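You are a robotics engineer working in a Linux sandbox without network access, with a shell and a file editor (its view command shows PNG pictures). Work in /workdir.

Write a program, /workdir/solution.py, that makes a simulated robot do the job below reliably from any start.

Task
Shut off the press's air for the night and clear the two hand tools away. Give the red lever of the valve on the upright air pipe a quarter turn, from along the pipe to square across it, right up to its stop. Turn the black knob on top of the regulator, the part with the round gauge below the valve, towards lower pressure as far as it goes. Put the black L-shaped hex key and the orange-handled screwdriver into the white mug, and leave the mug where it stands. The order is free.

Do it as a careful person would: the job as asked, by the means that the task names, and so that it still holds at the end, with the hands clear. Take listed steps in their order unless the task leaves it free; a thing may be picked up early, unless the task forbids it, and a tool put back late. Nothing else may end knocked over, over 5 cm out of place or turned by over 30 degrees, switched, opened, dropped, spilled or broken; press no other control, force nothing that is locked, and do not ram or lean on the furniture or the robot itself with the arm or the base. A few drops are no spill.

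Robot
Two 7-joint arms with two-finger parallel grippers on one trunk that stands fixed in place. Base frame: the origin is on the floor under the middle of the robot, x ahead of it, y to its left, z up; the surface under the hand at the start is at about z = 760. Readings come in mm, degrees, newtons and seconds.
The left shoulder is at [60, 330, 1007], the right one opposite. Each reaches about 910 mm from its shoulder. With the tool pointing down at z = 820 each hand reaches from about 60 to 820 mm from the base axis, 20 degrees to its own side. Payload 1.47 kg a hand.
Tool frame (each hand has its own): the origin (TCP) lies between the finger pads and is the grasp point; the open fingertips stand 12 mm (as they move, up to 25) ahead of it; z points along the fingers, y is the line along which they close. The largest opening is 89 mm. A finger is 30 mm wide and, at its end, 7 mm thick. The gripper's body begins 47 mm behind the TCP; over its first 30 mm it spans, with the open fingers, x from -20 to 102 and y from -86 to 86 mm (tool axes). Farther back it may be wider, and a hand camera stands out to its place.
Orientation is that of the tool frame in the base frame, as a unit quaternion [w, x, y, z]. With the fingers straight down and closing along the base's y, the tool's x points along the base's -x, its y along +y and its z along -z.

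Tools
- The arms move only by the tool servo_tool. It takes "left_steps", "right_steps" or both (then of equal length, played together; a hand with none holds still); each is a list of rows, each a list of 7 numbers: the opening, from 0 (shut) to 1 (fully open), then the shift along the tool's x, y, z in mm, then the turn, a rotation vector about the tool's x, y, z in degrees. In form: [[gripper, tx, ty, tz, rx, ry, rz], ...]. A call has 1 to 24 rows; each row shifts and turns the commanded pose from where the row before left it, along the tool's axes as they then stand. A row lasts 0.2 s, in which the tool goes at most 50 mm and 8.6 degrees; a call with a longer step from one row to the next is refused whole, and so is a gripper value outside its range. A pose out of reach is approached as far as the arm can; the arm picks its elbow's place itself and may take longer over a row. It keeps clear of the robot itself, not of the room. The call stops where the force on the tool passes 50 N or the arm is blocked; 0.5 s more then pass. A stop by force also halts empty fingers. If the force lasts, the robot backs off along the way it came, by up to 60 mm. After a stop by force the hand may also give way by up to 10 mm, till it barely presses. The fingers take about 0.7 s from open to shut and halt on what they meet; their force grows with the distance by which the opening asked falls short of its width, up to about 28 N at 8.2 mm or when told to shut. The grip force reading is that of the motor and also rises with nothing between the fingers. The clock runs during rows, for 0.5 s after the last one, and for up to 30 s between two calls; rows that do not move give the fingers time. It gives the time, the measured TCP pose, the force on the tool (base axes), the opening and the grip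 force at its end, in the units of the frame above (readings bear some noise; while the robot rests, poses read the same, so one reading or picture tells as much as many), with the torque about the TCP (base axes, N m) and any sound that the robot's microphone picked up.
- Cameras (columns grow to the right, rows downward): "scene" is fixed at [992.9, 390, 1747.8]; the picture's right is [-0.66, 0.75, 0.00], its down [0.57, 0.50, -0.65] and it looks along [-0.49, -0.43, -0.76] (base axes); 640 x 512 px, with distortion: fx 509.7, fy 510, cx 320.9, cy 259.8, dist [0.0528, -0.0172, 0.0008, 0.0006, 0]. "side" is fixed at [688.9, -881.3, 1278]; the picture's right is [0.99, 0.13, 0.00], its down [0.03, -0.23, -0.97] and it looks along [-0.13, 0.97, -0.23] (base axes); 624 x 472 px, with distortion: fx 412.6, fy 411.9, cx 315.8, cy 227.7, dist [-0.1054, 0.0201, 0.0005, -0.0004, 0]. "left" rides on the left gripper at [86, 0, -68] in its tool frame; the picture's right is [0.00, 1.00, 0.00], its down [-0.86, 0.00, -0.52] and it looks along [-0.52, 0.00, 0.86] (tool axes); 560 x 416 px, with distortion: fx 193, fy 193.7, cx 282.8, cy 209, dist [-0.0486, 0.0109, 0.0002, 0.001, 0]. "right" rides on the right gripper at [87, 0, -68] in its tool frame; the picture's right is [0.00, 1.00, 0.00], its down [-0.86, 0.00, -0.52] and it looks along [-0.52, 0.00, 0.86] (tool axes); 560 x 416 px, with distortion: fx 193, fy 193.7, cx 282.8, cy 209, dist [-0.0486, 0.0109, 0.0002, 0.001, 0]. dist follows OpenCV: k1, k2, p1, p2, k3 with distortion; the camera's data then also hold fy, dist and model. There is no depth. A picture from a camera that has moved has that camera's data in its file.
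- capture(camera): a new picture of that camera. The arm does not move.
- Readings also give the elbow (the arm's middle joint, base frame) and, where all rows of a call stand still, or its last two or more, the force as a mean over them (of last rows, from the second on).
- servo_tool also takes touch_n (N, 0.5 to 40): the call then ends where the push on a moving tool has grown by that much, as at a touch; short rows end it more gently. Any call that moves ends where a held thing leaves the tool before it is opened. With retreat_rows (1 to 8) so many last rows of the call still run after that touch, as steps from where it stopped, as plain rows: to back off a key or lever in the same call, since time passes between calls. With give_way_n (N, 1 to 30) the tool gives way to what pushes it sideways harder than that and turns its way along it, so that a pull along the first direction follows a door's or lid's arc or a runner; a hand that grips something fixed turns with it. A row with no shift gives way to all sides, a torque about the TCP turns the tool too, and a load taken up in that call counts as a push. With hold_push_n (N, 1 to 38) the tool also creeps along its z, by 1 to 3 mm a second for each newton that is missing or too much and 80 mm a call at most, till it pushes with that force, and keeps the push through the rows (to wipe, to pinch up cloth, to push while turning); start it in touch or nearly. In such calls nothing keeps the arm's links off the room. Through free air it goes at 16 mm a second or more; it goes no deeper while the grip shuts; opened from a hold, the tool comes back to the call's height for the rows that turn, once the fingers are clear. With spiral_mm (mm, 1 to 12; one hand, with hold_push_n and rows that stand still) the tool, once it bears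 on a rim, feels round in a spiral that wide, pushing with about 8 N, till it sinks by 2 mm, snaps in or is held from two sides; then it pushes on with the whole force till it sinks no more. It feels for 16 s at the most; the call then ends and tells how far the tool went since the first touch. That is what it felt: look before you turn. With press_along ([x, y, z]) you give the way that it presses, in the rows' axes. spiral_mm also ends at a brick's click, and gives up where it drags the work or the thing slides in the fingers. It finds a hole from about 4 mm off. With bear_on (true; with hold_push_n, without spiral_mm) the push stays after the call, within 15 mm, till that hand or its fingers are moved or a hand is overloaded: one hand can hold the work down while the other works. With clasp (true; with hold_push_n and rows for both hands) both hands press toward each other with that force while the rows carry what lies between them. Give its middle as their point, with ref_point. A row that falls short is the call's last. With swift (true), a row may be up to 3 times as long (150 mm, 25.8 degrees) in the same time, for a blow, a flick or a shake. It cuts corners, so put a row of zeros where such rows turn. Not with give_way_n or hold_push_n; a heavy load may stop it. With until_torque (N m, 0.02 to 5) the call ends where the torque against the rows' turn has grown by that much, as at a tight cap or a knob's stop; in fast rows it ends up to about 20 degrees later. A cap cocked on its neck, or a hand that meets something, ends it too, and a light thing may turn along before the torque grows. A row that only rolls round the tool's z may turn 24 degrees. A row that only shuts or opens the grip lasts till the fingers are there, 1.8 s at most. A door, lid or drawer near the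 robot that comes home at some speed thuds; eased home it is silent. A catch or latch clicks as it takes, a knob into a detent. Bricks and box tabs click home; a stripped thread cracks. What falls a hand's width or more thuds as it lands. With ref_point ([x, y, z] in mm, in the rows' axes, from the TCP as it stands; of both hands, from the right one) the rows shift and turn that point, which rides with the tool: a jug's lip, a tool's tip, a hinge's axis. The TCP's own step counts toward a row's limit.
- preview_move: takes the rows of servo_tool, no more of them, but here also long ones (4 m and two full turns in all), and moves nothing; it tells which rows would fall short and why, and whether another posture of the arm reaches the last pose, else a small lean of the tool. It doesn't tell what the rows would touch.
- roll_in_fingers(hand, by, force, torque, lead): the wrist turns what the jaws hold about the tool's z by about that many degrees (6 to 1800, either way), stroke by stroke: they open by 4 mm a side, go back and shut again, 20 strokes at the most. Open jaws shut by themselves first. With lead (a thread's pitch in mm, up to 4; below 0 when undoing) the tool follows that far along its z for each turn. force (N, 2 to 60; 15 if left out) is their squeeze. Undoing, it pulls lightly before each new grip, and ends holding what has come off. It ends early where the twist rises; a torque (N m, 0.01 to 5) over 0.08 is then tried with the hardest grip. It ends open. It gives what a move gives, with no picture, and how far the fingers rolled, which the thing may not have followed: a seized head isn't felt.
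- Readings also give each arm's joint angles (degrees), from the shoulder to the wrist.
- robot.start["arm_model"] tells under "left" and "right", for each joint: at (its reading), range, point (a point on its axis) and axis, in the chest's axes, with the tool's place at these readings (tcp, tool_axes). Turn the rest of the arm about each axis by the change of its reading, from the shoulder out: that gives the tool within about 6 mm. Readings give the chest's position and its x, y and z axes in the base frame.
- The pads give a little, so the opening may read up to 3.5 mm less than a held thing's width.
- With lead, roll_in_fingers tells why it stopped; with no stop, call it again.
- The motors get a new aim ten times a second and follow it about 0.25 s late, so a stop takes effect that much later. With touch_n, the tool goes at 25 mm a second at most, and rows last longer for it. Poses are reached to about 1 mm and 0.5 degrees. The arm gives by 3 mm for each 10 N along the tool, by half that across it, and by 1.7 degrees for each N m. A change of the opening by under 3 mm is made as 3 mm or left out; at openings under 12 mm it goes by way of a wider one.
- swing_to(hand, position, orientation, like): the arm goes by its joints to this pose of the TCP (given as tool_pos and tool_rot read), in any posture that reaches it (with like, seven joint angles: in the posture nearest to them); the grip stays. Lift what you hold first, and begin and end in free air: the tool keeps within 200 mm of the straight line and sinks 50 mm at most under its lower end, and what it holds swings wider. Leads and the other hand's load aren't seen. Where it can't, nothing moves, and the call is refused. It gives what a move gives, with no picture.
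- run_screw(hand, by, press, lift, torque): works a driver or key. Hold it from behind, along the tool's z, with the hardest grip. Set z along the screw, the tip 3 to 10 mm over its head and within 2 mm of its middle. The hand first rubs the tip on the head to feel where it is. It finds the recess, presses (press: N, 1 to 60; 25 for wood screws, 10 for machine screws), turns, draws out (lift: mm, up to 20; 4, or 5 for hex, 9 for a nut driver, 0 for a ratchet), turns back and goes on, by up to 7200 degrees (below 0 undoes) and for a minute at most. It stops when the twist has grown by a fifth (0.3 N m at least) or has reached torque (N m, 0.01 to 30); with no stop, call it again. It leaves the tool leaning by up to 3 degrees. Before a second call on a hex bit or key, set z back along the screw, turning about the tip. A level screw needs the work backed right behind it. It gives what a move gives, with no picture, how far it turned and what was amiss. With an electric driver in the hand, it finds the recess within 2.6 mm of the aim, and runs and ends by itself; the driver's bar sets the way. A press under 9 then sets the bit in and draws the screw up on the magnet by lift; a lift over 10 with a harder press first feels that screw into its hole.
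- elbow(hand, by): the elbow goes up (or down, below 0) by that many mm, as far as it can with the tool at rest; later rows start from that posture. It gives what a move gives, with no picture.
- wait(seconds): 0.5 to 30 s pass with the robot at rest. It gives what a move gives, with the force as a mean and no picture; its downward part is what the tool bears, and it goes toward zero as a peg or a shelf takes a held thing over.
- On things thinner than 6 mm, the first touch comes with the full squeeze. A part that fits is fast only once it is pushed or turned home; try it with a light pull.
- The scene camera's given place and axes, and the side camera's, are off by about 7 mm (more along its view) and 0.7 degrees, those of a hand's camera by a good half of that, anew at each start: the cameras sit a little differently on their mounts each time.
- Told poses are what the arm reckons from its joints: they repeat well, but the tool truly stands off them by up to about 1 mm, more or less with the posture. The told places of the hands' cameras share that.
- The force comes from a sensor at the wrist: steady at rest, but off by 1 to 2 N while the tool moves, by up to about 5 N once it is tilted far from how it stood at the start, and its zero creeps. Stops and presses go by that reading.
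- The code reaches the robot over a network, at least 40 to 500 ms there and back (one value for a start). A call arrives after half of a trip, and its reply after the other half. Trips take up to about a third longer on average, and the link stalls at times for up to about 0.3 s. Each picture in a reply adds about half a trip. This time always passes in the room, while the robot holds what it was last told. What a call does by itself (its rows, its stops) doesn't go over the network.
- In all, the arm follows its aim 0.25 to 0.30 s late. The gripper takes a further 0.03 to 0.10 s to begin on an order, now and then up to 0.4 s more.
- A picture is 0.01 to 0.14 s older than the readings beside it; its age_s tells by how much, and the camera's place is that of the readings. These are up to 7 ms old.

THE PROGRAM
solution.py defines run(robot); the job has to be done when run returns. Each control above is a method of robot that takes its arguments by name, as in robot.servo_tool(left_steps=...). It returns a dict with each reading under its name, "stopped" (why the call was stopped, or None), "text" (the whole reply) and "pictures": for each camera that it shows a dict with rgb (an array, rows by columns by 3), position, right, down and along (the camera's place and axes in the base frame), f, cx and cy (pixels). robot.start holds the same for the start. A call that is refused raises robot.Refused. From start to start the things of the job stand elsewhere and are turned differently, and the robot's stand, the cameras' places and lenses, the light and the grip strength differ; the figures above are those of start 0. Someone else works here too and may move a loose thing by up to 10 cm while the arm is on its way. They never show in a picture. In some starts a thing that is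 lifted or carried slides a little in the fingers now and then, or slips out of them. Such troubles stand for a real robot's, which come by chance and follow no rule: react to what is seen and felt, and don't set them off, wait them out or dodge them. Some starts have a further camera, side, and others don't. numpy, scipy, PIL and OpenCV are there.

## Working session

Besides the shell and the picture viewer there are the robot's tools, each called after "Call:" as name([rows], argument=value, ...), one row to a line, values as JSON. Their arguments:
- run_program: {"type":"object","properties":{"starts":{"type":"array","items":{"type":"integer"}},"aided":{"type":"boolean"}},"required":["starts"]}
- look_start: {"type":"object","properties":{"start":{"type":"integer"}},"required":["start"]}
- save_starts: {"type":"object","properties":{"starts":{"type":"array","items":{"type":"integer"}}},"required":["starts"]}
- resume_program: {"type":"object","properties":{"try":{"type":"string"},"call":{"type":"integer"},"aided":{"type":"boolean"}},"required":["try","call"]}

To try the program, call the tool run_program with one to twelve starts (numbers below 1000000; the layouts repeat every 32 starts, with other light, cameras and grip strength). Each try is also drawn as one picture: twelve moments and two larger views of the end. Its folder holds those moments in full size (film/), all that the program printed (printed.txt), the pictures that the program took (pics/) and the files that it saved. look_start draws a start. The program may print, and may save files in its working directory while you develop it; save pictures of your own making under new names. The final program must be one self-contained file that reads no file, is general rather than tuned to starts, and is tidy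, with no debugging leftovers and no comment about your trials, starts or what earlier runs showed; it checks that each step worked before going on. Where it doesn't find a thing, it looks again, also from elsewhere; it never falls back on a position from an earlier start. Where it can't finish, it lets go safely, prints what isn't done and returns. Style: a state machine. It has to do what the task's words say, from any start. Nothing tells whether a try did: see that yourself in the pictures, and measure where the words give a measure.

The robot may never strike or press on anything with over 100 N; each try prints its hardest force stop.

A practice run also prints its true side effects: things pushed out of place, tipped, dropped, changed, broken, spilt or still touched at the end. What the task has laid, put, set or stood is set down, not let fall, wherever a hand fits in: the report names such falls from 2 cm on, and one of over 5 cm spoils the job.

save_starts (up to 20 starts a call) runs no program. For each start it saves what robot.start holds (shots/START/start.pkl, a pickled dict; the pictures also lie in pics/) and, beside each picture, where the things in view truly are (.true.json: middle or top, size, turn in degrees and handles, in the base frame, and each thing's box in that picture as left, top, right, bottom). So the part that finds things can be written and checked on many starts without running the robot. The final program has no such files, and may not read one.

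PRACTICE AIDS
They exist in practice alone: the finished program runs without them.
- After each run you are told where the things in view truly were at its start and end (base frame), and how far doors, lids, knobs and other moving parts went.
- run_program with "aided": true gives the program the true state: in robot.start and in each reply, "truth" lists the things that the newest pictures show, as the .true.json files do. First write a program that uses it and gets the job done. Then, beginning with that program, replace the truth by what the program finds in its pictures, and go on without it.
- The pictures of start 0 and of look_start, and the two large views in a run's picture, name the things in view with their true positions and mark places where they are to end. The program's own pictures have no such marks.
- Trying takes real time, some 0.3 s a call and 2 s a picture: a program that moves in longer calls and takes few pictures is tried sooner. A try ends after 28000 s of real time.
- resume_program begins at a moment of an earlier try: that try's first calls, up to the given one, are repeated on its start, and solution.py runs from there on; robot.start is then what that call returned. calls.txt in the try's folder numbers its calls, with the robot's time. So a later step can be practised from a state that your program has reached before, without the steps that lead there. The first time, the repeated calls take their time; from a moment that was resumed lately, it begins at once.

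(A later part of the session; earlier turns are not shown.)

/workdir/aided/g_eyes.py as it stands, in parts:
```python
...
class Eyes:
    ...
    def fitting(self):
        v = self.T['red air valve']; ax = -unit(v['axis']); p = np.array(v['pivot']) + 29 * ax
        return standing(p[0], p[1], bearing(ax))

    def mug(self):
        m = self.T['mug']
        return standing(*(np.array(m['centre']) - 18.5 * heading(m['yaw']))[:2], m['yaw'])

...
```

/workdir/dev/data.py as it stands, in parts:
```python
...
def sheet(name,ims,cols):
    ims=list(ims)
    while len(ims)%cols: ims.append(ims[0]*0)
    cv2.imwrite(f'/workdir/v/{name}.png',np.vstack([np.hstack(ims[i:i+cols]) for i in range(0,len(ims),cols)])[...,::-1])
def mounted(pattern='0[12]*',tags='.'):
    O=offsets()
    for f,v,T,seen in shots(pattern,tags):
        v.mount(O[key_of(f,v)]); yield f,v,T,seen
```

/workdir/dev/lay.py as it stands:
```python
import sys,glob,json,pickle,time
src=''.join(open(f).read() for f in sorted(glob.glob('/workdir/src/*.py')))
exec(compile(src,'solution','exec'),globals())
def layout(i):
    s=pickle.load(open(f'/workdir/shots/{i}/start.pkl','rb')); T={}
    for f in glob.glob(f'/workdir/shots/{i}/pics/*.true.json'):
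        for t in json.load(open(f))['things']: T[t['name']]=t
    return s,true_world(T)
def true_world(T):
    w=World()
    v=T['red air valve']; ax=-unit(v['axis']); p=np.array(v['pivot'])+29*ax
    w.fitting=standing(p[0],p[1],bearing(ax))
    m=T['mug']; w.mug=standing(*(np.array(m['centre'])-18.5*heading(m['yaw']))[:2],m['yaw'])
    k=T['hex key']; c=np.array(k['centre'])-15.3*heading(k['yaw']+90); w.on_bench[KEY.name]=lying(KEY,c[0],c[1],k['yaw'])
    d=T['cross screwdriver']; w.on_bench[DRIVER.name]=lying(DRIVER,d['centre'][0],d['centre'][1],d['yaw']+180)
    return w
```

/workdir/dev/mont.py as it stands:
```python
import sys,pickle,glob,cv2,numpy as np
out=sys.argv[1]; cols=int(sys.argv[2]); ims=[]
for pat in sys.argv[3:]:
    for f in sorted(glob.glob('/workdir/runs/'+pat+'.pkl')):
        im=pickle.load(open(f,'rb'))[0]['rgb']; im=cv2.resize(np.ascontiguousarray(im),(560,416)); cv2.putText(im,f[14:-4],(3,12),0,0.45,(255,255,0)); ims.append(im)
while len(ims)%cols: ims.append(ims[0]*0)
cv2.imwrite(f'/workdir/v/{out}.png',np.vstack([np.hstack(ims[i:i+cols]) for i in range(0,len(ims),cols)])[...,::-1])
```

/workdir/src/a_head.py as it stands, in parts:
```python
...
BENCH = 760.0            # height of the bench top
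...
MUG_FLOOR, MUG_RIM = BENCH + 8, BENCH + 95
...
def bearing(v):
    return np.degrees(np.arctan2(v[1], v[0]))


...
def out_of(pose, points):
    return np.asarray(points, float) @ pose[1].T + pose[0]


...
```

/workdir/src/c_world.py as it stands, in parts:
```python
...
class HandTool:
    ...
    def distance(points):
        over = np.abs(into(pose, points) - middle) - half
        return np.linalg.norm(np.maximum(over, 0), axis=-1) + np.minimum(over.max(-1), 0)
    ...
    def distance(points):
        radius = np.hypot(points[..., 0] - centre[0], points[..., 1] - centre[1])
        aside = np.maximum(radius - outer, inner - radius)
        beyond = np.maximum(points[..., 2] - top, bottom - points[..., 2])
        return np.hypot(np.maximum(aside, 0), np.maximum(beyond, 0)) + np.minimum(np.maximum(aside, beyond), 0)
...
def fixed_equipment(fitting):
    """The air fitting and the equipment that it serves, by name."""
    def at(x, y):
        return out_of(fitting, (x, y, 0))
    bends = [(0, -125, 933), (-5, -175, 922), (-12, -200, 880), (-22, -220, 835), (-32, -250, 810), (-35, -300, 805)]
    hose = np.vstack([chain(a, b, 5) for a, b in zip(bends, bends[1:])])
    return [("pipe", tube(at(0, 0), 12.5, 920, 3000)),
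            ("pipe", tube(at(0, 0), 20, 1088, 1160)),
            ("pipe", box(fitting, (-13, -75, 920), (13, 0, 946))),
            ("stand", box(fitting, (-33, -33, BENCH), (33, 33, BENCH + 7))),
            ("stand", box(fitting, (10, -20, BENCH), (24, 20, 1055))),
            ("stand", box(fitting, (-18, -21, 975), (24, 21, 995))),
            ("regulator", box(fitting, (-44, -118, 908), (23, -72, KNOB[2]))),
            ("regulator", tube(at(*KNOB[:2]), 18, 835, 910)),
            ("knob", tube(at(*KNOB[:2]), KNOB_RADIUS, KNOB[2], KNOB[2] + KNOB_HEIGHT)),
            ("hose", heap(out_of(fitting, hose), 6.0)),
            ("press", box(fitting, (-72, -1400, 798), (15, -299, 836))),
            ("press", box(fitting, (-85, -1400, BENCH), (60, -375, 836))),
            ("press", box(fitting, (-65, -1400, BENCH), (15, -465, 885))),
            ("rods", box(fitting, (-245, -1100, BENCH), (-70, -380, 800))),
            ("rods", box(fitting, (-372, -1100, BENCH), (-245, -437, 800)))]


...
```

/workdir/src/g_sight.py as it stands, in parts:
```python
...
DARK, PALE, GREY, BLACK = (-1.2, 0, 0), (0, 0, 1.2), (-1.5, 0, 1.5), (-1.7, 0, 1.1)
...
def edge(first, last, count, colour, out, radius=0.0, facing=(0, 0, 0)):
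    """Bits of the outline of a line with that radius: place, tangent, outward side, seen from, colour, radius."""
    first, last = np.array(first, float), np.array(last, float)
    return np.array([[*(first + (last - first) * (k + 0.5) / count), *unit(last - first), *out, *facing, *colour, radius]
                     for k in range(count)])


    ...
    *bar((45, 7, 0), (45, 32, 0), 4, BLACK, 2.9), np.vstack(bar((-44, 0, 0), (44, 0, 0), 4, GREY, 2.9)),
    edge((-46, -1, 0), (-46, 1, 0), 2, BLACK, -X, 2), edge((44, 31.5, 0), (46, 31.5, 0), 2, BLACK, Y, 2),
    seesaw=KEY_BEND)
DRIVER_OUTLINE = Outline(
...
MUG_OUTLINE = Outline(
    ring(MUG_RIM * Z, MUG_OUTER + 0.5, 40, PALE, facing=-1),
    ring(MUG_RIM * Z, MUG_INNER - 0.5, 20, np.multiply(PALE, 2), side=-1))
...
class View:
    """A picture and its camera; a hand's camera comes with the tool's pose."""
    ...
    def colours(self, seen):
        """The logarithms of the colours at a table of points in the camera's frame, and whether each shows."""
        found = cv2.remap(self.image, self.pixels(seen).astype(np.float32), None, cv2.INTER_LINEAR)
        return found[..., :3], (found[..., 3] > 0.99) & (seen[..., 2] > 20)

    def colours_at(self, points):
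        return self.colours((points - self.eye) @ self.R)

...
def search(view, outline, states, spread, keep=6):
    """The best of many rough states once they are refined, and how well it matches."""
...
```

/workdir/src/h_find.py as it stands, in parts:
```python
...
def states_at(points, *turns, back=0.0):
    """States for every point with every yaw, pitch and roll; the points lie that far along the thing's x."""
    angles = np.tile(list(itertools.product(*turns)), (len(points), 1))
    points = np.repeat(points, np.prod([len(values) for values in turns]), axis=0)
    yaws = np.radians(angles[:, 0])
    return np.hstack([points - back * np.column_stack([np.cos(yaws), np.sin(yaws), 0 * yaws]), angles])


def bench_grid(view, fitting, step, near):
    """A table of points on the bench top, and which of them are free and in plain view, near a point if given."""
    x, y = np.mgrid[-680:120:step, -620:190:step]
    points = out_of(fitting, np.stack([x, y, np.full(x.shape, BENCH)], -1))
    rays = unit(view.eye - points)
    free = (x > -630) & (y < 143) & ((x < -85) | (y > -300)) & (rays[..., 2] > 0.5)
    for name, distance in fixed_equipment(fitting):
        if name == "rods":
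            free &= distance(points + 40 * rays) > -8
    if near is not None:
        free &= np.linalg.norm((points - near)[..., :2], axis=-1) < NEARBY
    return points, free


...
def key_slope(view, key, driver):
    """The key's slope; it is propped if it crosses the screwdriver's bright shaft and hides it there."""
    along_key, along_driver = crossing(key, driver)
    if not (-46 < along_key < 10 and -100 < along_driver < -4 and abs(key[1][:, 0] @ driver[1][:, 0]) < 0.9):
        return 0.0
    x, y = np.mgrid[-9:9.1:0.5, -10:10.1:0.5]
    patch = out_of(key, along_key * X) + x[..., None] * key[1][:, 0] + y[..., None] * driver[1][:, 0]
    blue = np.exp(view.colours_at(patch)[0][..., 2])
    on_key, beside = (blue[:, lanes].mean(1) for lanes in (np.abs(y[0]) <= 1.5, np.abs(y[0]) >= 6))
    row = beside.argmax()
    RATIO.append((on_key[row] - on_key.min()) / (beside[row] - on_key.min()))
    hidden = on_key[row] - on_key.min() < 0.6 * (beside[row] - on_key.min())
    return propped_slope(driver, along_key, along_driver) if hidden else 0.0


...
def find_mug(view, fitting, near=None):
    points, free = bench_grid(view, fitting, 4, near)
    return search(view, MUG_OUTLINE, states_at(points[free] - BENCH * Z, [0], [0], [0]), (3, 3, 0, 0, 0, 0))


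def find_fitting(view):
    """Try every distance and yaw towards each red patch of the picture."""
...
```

View /workdir/v/h.png

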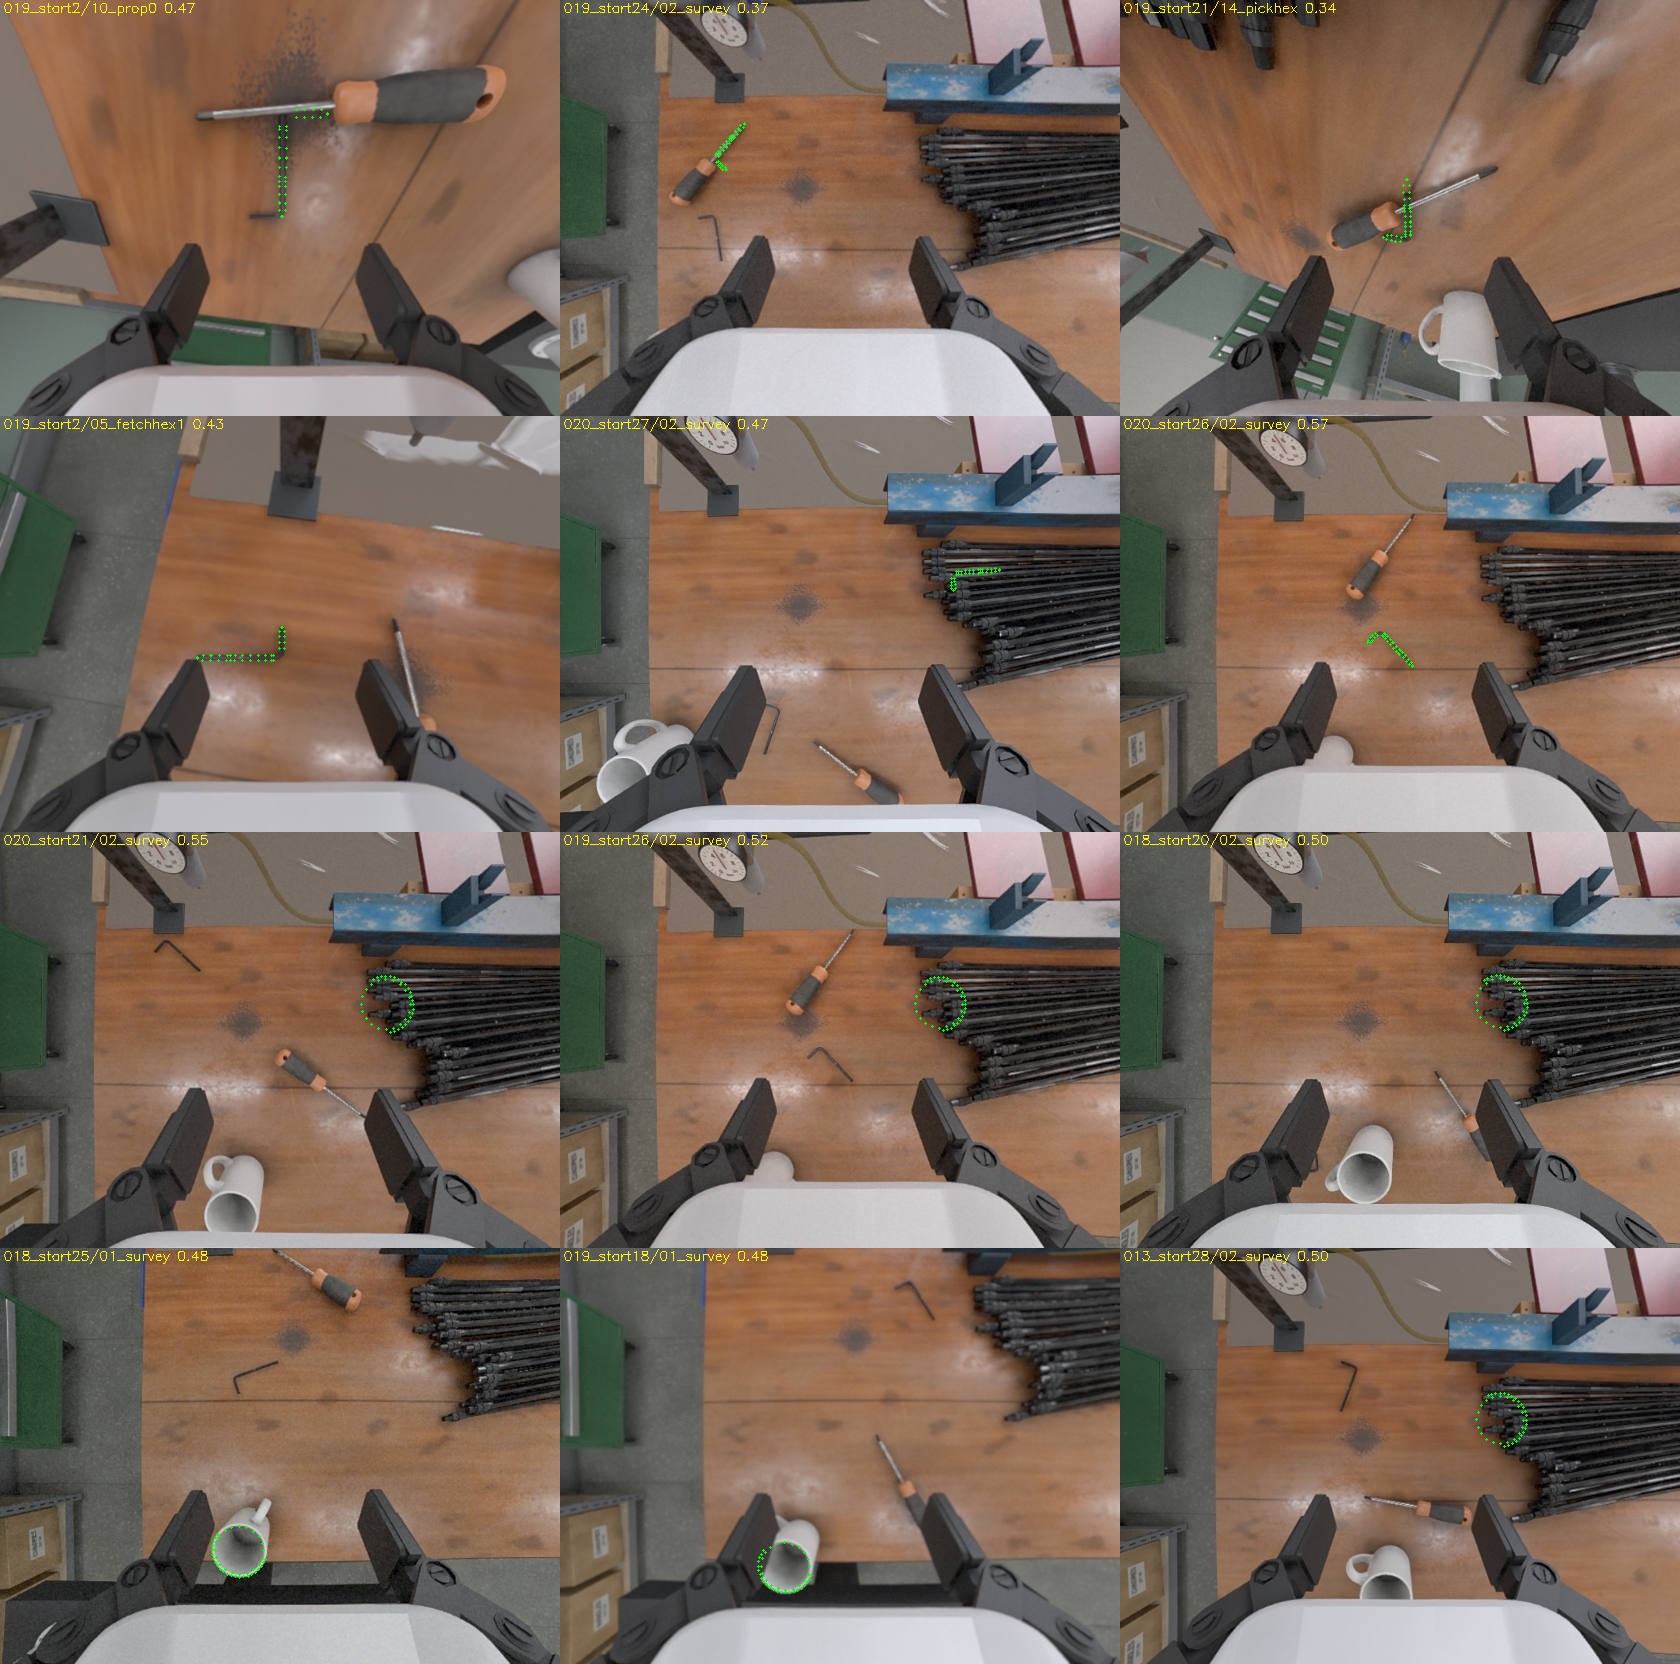

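```bash
cd /workdir/dev && export OMP_NUM_THREADS=1 && cat > t.py <<'E'
from data import *
ims=[]
x,y=np.mgrid[60:-420:-1.,-200:-620:-1.]
for n in '020_start21/02 019_start24/02 020_start10/02 020_start27/02 018_start3/02 020_start18/02 020_start26/15 020_start21/13'.split():
    for f,v,T,seen in mounted(*n.split('/')):
        w=true_world(T); P=out_of(w.fitting,np.stack([x,y,0*x+780],-1))
        c,sh=v.colours_at(P); im=(255*np.clip((np.exp(c)-10)/255,0,1)**0.6).astype(np.uint8).copy()
        for name,d in fixed_equipment(w.fitting):
            if name in('rods','press'): im[np.abs(d(P))<0.6]=(0,255,0)
        cv2.putText(im,f,(3,12),0,0.45,(255,255,0)); ims.append(im)
sheet('h',ims,4)
E
python3 t.py
```

```text
(no output)
```

View /workdir/v/h.png

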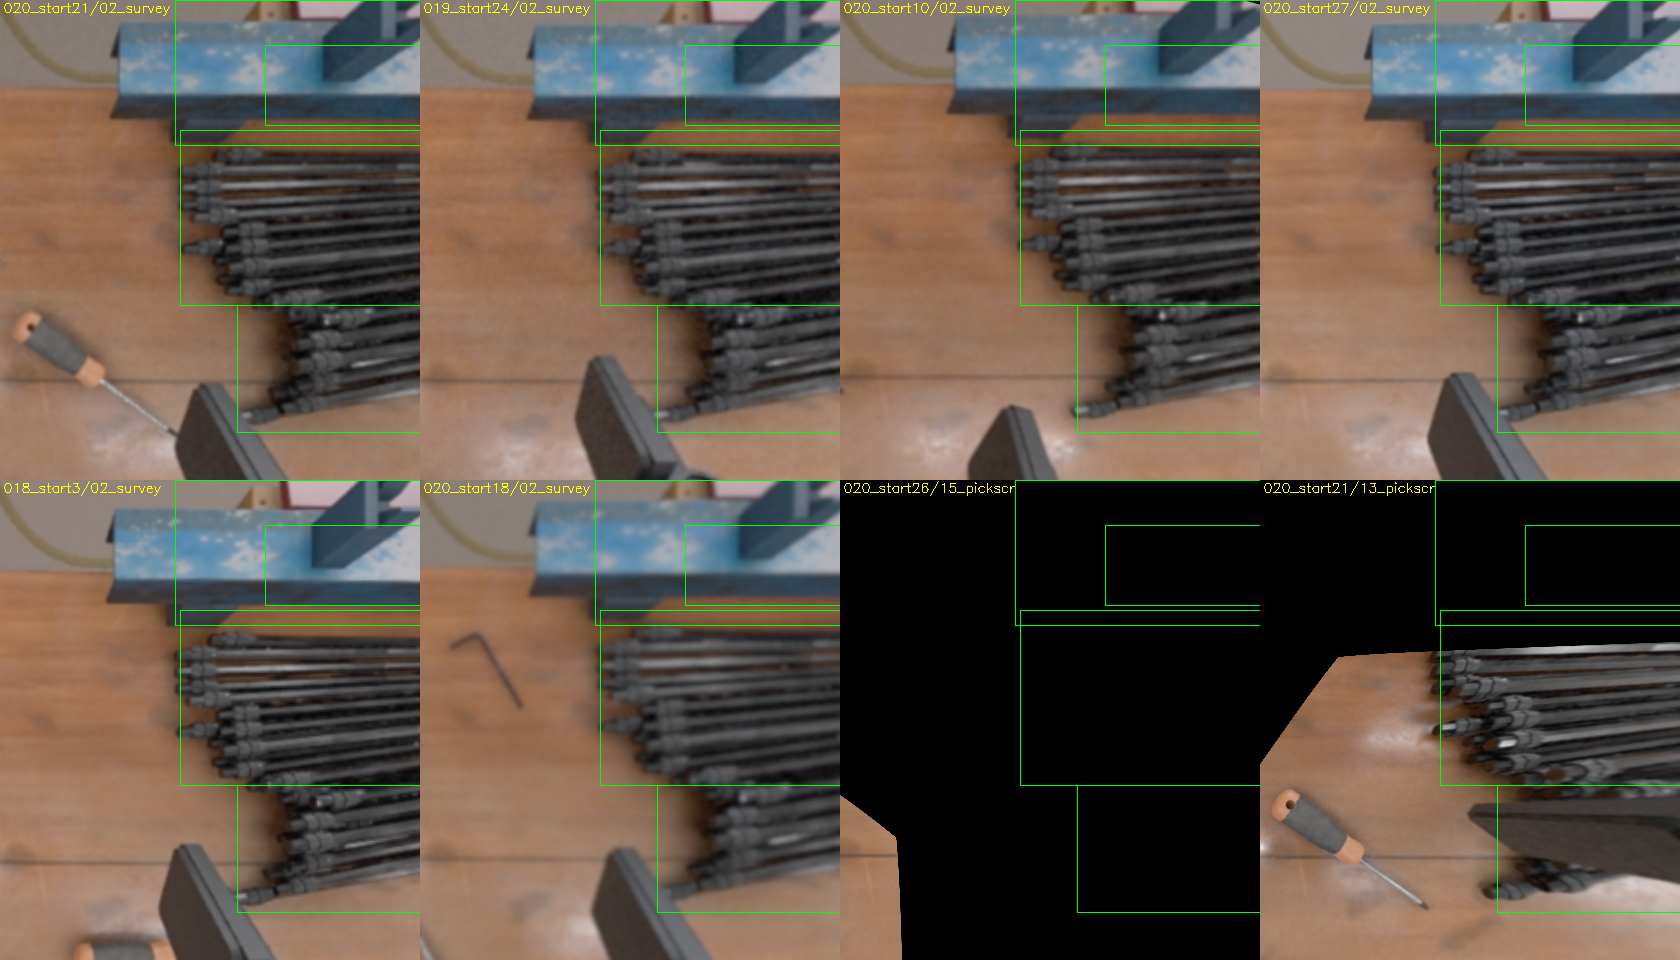

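```bash
cd /workdir && export OMP_NUM_THREADS=1 && python3 - <<'E'
s=open('/workdir/src/c_world.py').read()
s=s.replace("(-70, -380, 800)","(-70, -376, 800)").replace("(-245, -437, 800)","(-245, -432, 800)")
open('/workdir/src/c_world.py','w').write(s)
s=open('/workdir/src/g_sight.py').read()
s=s.replace("    edge((-46, -1, 0), (-46, 1, 0), 2, BLACK, -X, 2), edge((44, 31.5, 0), (46, 31.5, 0), 2, BLACK, Y, 2),\n",
"    np.vstack([edge((-46, -1, 0), (-46, 1, 0), 2, BLACK, -X, 2), edge((44, 31.5, 0), (46, 31.5, 0), 2, BLACK, Y, 2)]),\n")
open('/workdir/src/g_sight.py','w').write(s)
s=open('/workdir/src/h_find.py').read()
s=s.replace("distance(points + 40 * rays) > -8","distance(points + 20 * rays) > 0")
s=s.replace("    RATIO.append((on_key[row] - on_key.min()) / (beside[row] - on_key.min()))\n","").replace("< 0.6 * (beside","< 0.77 * (beside").replace("-46 < along_key","-36 < along_key")
s=s.replace('''    return search(view, MUG_OUTLINE, states_at(points[free] - BENCH * Z, [0], [0], [0]), (3, 3, 0, 0, 0, 0))''',
'''    colours, shown = view.colours_at(points + (MUG_RIM - BENCH) * Z)
    pale = shown & (colours[..., 2] > colours[..., 0] - 0.25) & (colours[..., 2] > np.percentile(view.image[..., 2], 55))
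    free &= ndimage.uniform_filter(pale.astype(float), 21) > 0.2
    return search(view, MUG_OUTLINE, states_at(points[free] - BENCH * Z, [0], [0], [0]), (3, 3, 0, 0, 0, 0))''')
open('/workdir/src/h_find.py','w').write(s)
E
cd dev; cat > ev0.py <<'E'
from data import *
for i in range(32):
    s,w=layout(i); line=f'{i:2d}'; ts=np.r_[w.fitting[0],bearing(w.fitting[1][:,0]),0,0]
    for cam in ('left','right','scene'):
        v=View(s['pictures'][cam]); st,sc=find_fitting(v)
        line+=f' | {cam} {sc:.2f} '+('-' if st is None else str((st-ts)[[0,1,3]].round(0)))
    st,sc=find_mug(v,w.fitting)
    line+=f' | mug {sc:.2f} '+('-' if st is None else str((st[:2]-w.mug[0][:2]).round(0)))
    if 'side' in s['pictures']: line+=' side'
    print(line,flush=True)
E
(python3 ev.py key '0[12][09]*' 'survey|prop|fetch|pick|mug' > /tmp/k.txt 2>&1) & python3 ev.py mug '0[12][0389]*' 'survey|mug' ; python3 ev0.py; wait; cat /tmp/k.txt
```

```text
171 pictures 0.17689248692919637 s each
good 107 score pct [0.21 0.24 0.39 0.81 0.92]
err mean [-0.4  -0.41  0.    0.    0.    0.  ] std [1.04 1.31 0.   0.   0.   0.  ] max [4.22 3.52 0.   0.   0.   0.  ]
lowest good
  013_start28/02_survey 0.21 vis 0.3 [-1.31  1.3   0.    0.    0.    0.  ] 357
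  019_start10/01_survey 0.24 vis 0.73 [-0.18  0.1   0.    0.    0.    0.  ] 373
  020_start10/01_survey 0.24 vis 0.73 [-0.18  0.1   0.    0.    0.    0.  ] 373
  018_start16/01_survey 0.27 vis 0.53 [-0.62  2.19  0.    0.    0.    0.  ] 341
  013_start10/01_survey 0.27 vis 0.8 [0.11 0.31 0.   0.   0.   0.  ] 373
  018_start28/02_survey 0.29 vis 0.4 [-0.77  2.98  0.    0.    0.    0.  ] 358
worst good
  018_start20/02_survey 0.48 vis 0.9 [-4.22  0.93  0.    0.    0.    0.  ] 346
  018_start3/03_survey 0.59 vis 0.83 [-3.96  1.28  0.    0.    0.    0.  ] 339
  020_start2/23_mugscr 0.83 vis 2.0 [-0.88 -3.52  0.    0.    0.    0.  ] 307
  018_start28/02_survey 0.29 vis 0.4 [-0.77  2.98  0.    0.    0.    0.  ] 358
  020_start28/02_survey 0.29 vis 0.4 [-0.77  2.98  0.    0.    0.    0.  ] 358
  018_start25/14_mughex 0.91 vis 2.0 [-0.11 -2.91  0.    0.    0.    0.  ] 270
highest bad
  013_start2/03_survey 0.29 vis 0.0 False True [612.78 -84.39   0.     0.     0.     0.  ] 422
  020_start2/03_survey 0.29 vis 0.0 False True [612.71 -83.97   0.     0.     0.     0.  ] 423
  018_start2/03_survey 0.27 vis 0.0 False True [613.62 -84.07   0.     0.     0.     0.  ] 422
  019_start2/03_survey 0.27 vis 0.0 False True [613.62 -84.07   0.     0.     0.     0.  ] 422
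  013_start27/02_survey 0.26 vis 0.0 False True [ 47.86 -22.59   0.     0.     0.     0.  ] 484
  020_start27/02_survey 0.26 vis 0.0 False True [491.38 -71.61   0.     0.     0.     0.  ] 482
  013_start28/03_survey 0.26 vis 0.0 False True [514.86  79.2    0.     0.     0.     0.  ] 412
  018_start30/03_survey 0.25 vis 0.0 False True [588.56 158.82   0.     0.     0.     0.  ] 502
  019_start24/02_survey 0.24 vis 0.0 False True [97.09 71.83  0.    0.    0.    0.  ] 459
  020_start2/02_survey 0.24 vis 0.0 False True [581.72  64.07   0.     0.     0.     0.  ] 461
visible but missed
 0 | left 0.62 [-5. -1.  6.] | right 0.00 - | scene 0.00 - | mug 0.41 [ -4. -10.] side
 1 | left 0.00 - | right 0.60 [-15.  -0.   8.] | scene 0.86 [-5. -5.  1.] | mug 0.19 [  -1. -104.] side
 2 | left 0.49 [-15.  -5.   4.] | right 0.59 [8. 6. 2.] | scene 0.00 - | mug 0.18 [ 82. -21.] side
 3 | left 0.77 [-7.  1.  5.] | right 0.11 [-170. -381.   92.] | scene 0.00 - | mug 0.31 [ -3. -12.] side
 4 | left 0.00 - | right 0.11 [-148. -396.    2.] | scene 0.88 [-12. -35.   1.] | mug 0.21 [-52. -91.] side
 5 | left 0.22 [-60. -91. -67.] | right 0.47 [-3. -0.  3.] | scene 0.94 [-3. -4. -1.] | mug 0.47 [-5.  2.] side
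 6 | left 0.00 - | right 0.00 - | scene 0.14 [-22. -78. -56.] | mug 0.55 [  1. -19.] side
 7 | left 0.00 - | right 0.00 - | scene 0.17 [ 38.   2. -26.] | mug 0.39 [ 5. 18.] side
 8 | left 0.00 - | right 0.00 - | scene 0.89 [  3. -13.  -1.] | mug 0.36 [-7. -6.] side
 9 | left 0.21 [-154.   46.   56.] | right 0.18 [ -50. -461.    3.] | scene 0.00 - | mug 0.28 [45. 74.] side
10 | left 0.80 [-16.  -3.   1.] | right 0.17 [ -288. -1032.    44.] | scene 0.91 [ 18. -14.   1.] | mug 0.23 [475. 366.] side
11 | left 0.19 [-250. -275.  -12.] | right 0.27 [-120. -463.    9.] | scene 0.00 - | mug 0.28 [ 548. -212.] side
12 | left 0.00 - | right 0.23 [ -80. -523.   87.] | scene 0.55 [18. -1.  2.] | mug 0.29 [14. -0.] side
13 | left 0.00 - | right 0.14 [-163. -415.  -11.] | scene 0.20 [-50. -41.  70.] | mug 0.21 [-50.  54.] side
14 | left 0.00 - | right 0.76 [-7.  6.  5.] | scene 0.00 - | mug 0.25 [-7. -1.] side
15 | left 0.00 - | right 0.16 [-296. -338.   49.] | scene 0.92 [-1.  5. -0.] | mug 0.31 [-2. 12.] side
16 | left 0.53 [-6. -1.  6.] | right 0.19 [-250. -397.   66.] | scene 0.89 [  4. -16.  -1.] | mug 0.20 [ 647. -157.] side
17 | left 0.00 - | right 0.25 [-262. -465.  103.] | scene 0.31 [  5. -19.  -1.] | mug 0.19 [ 54. -42.] side
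18 | left 0.00 - | right 0.19 [-178. -422.   -3.] | scene 0.18 [  13. -133.  -64.] | mug 0.23 [26. 90.] side
19 | left 0.84 [ 8. -2.  5.] | right 0.21 [-205. -402.  -82.] | scene 0.89 [ 11. -13.   0.] | mug 0.19 [528.  52.] side
20 | left 0.00 - | right 0.31 [-107. -459.   -1.] | scene 0.21 [  4. -67. -34.] | mug 0.28 [489.  17.] side
21 | left 0.82 [11. -5. -1.] | right 0.84 [8. 9. 3.] | scene 0.00 - | mug 0.24 [ 474. -113.] side
22 | left 0.00 - | right 0.73 [-12.  -6.   7.] | scene 0.83 [-1.  1.  1.] | mug 0.24 [-0. -1.] side
23 | left 0.00 - | right 0.50 [-12.   8.   5.] | scene 0.80 [ -2. -24.   1.] | mug 0.29 [  2. -24.] side
24 | left 0.00 - | right 0.74 [ 5. -0.  1.] | scene 0.48 [1. 8. 1.] | mug 0.20 [ 548. -203.] side
25 | left 0.00 - | right 0.22 [ -97. -382.   45.] | scene 0.00 - | mug 0.25 [582.  19.] side
26 | left 0.00 - | right 0.21 [-268. -443.   96.] | scene 0.00 - | mug 0.22 [  2. -13.] side
27 | left 0.00 - | right 0.78 [-8.  2.  5.] | scene 0.68 [10. -8.  1.] | mug 0.37 [ 11. -13.] side
28 | left 0.00 - | right 0.15 [-269. -416.   80.] | scene 0.55 [10. 12.  0.] | mug 0.33 [ 6. 13.] side
29 | left 0.00 - | right 0.69 [-1.  6.  2.] | scene 0.00 - | mug 0.21 [98. 58.] side
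30 | left 0.00 - | right 0.18 [-219. -368.   47.] | scene 0.48 [-13.  54.  15.] | mug 0.26 [-15.  16.] side
31 | left 0.00 - | right 0.64 [-10.  -2.   6.] | scene 0.29 [-4. 17.  2.] | mug 0.24 [468. 273.] side
209 pictures 0.49549375082317154 s each
good 157 score pct [0.28 0.58 0.69 0.88 0.96]
err mean [-0.16 -0.37  0.   -0.07  0.19  0.  ] std [1.37 1.26 0.   0.85 4.48 0.  ] max [ 4.83  4.08  0.    4.09 12.15  0.  ]
lowest good
  019_start10/03_survey 0.28 vis 0.45 [ 0.13 -0.69  0.   -3.76  0.    0.  ] 399
  020_start10/03_survey 0.29 vis 0.45 [ 0.52  0.34  0.   -2.23  0.    0.  ] 399
  019_start21/14_pickhex 0.53 vis 1.0 [  1.45   0.7    0.     2.44 -11.54   0.  ] 211
  020_start25/02_survey 0.57 vis 0.88 [-1.9   0.27  0.    1.39  0.    0.  ] 400
  020_start27/02_survey 0.6 vis 0.8 [-3.04  0.62  0.   -0.13  0.    0.  ] 436
  019_start27/02_survey 0.6 vis 0.8 [-2.32  0.63  0.   -0.07  0.    0.  ] 436
worst good
  019_start18/01_survey 0.81 vis 1.0 [ 4.83 -1.4   0.    0.34  0.    0.  ] 504
  020_start18/01_survey 0.82 vis 1.0 [ 4.64 -1.98  0.    0.43  0.    0.  ] 505
  020_start28/07_fetchscr1 0.95 vis 1.0 [ 0.92  0.78  0.   -4.09 11.    0.  ] 198
  019_start21/01_survey 0.76 vis 1.0 [ 2.98 -4.08  0.   -1.13  0.    0.  ] 518
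  020_start21/01_survey 0.77 vis 1.0 [ 3.11 -4.02  0.   -0.63  0.    0.  ] 519
  019_start25/32_mugscr 0.69 vis 1.0 [-1.89 -3.87  0.   -0.07  0.    0.  ] 489
highest bad
  020_start25/12_mughex 0.42 vis 1.0 True True [ 241.85 -142.61    0.     94.1   -73.31 -180.  ] 315
  020_start27/10_mughex 0.38 vis 1.0 True True [ -38.77 -320.92    0.     42.98  -69.53 -180.  ] 315
  019_start27/10_mughex 0.38 vis 1.0 True True [ -26.51 -330.25    0.     17.99  -75.56 -180.  ] 314
  020_start2/18_mughex 0.36 vis 1.0 True True [ 382.75  -81.23    0.    108.92  -71.33 -180.  ] 310
  020_start2/23_mugscr 0.35 vis 1.0 True True [-65.76 -65.56   0.   -30.71 -71.33   0.  ] 352
  020_start18/12_mughex 0.34 vis 1.0 True True [ 183.96 -174.67    0.   -121.76  -73.31 -180.  ] 314
  019_start18/14_mughex 0.34 vis 1.0 True True [ 181.33 -172.78    0.   -134.41  -71.33 -180.  ] 314
  020_start26/14_mughex 0.32 vis 1.0 True True [240.64  16.3    0.   170.41 -78.22   0.  ] 314
  019_start26/12_mughex 0.32 vis 1.0 True True [ 237.67   19.79    0.    101.44  -69.53 -180.  ] 320
  020_start21/17_mugscr 0.32 vis 1.0 True True [ 52.45 -71.08   0.   -54.04 -75.56   0.  ] 345
visible but missed
```

```bash
cd /workdir/dev && export OMP_NUM_THREADS=1 && python3 mont.py m1 4 '020_start*/*insidehex' '020_start*/*insidescr'
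```

```text
(no output)
```

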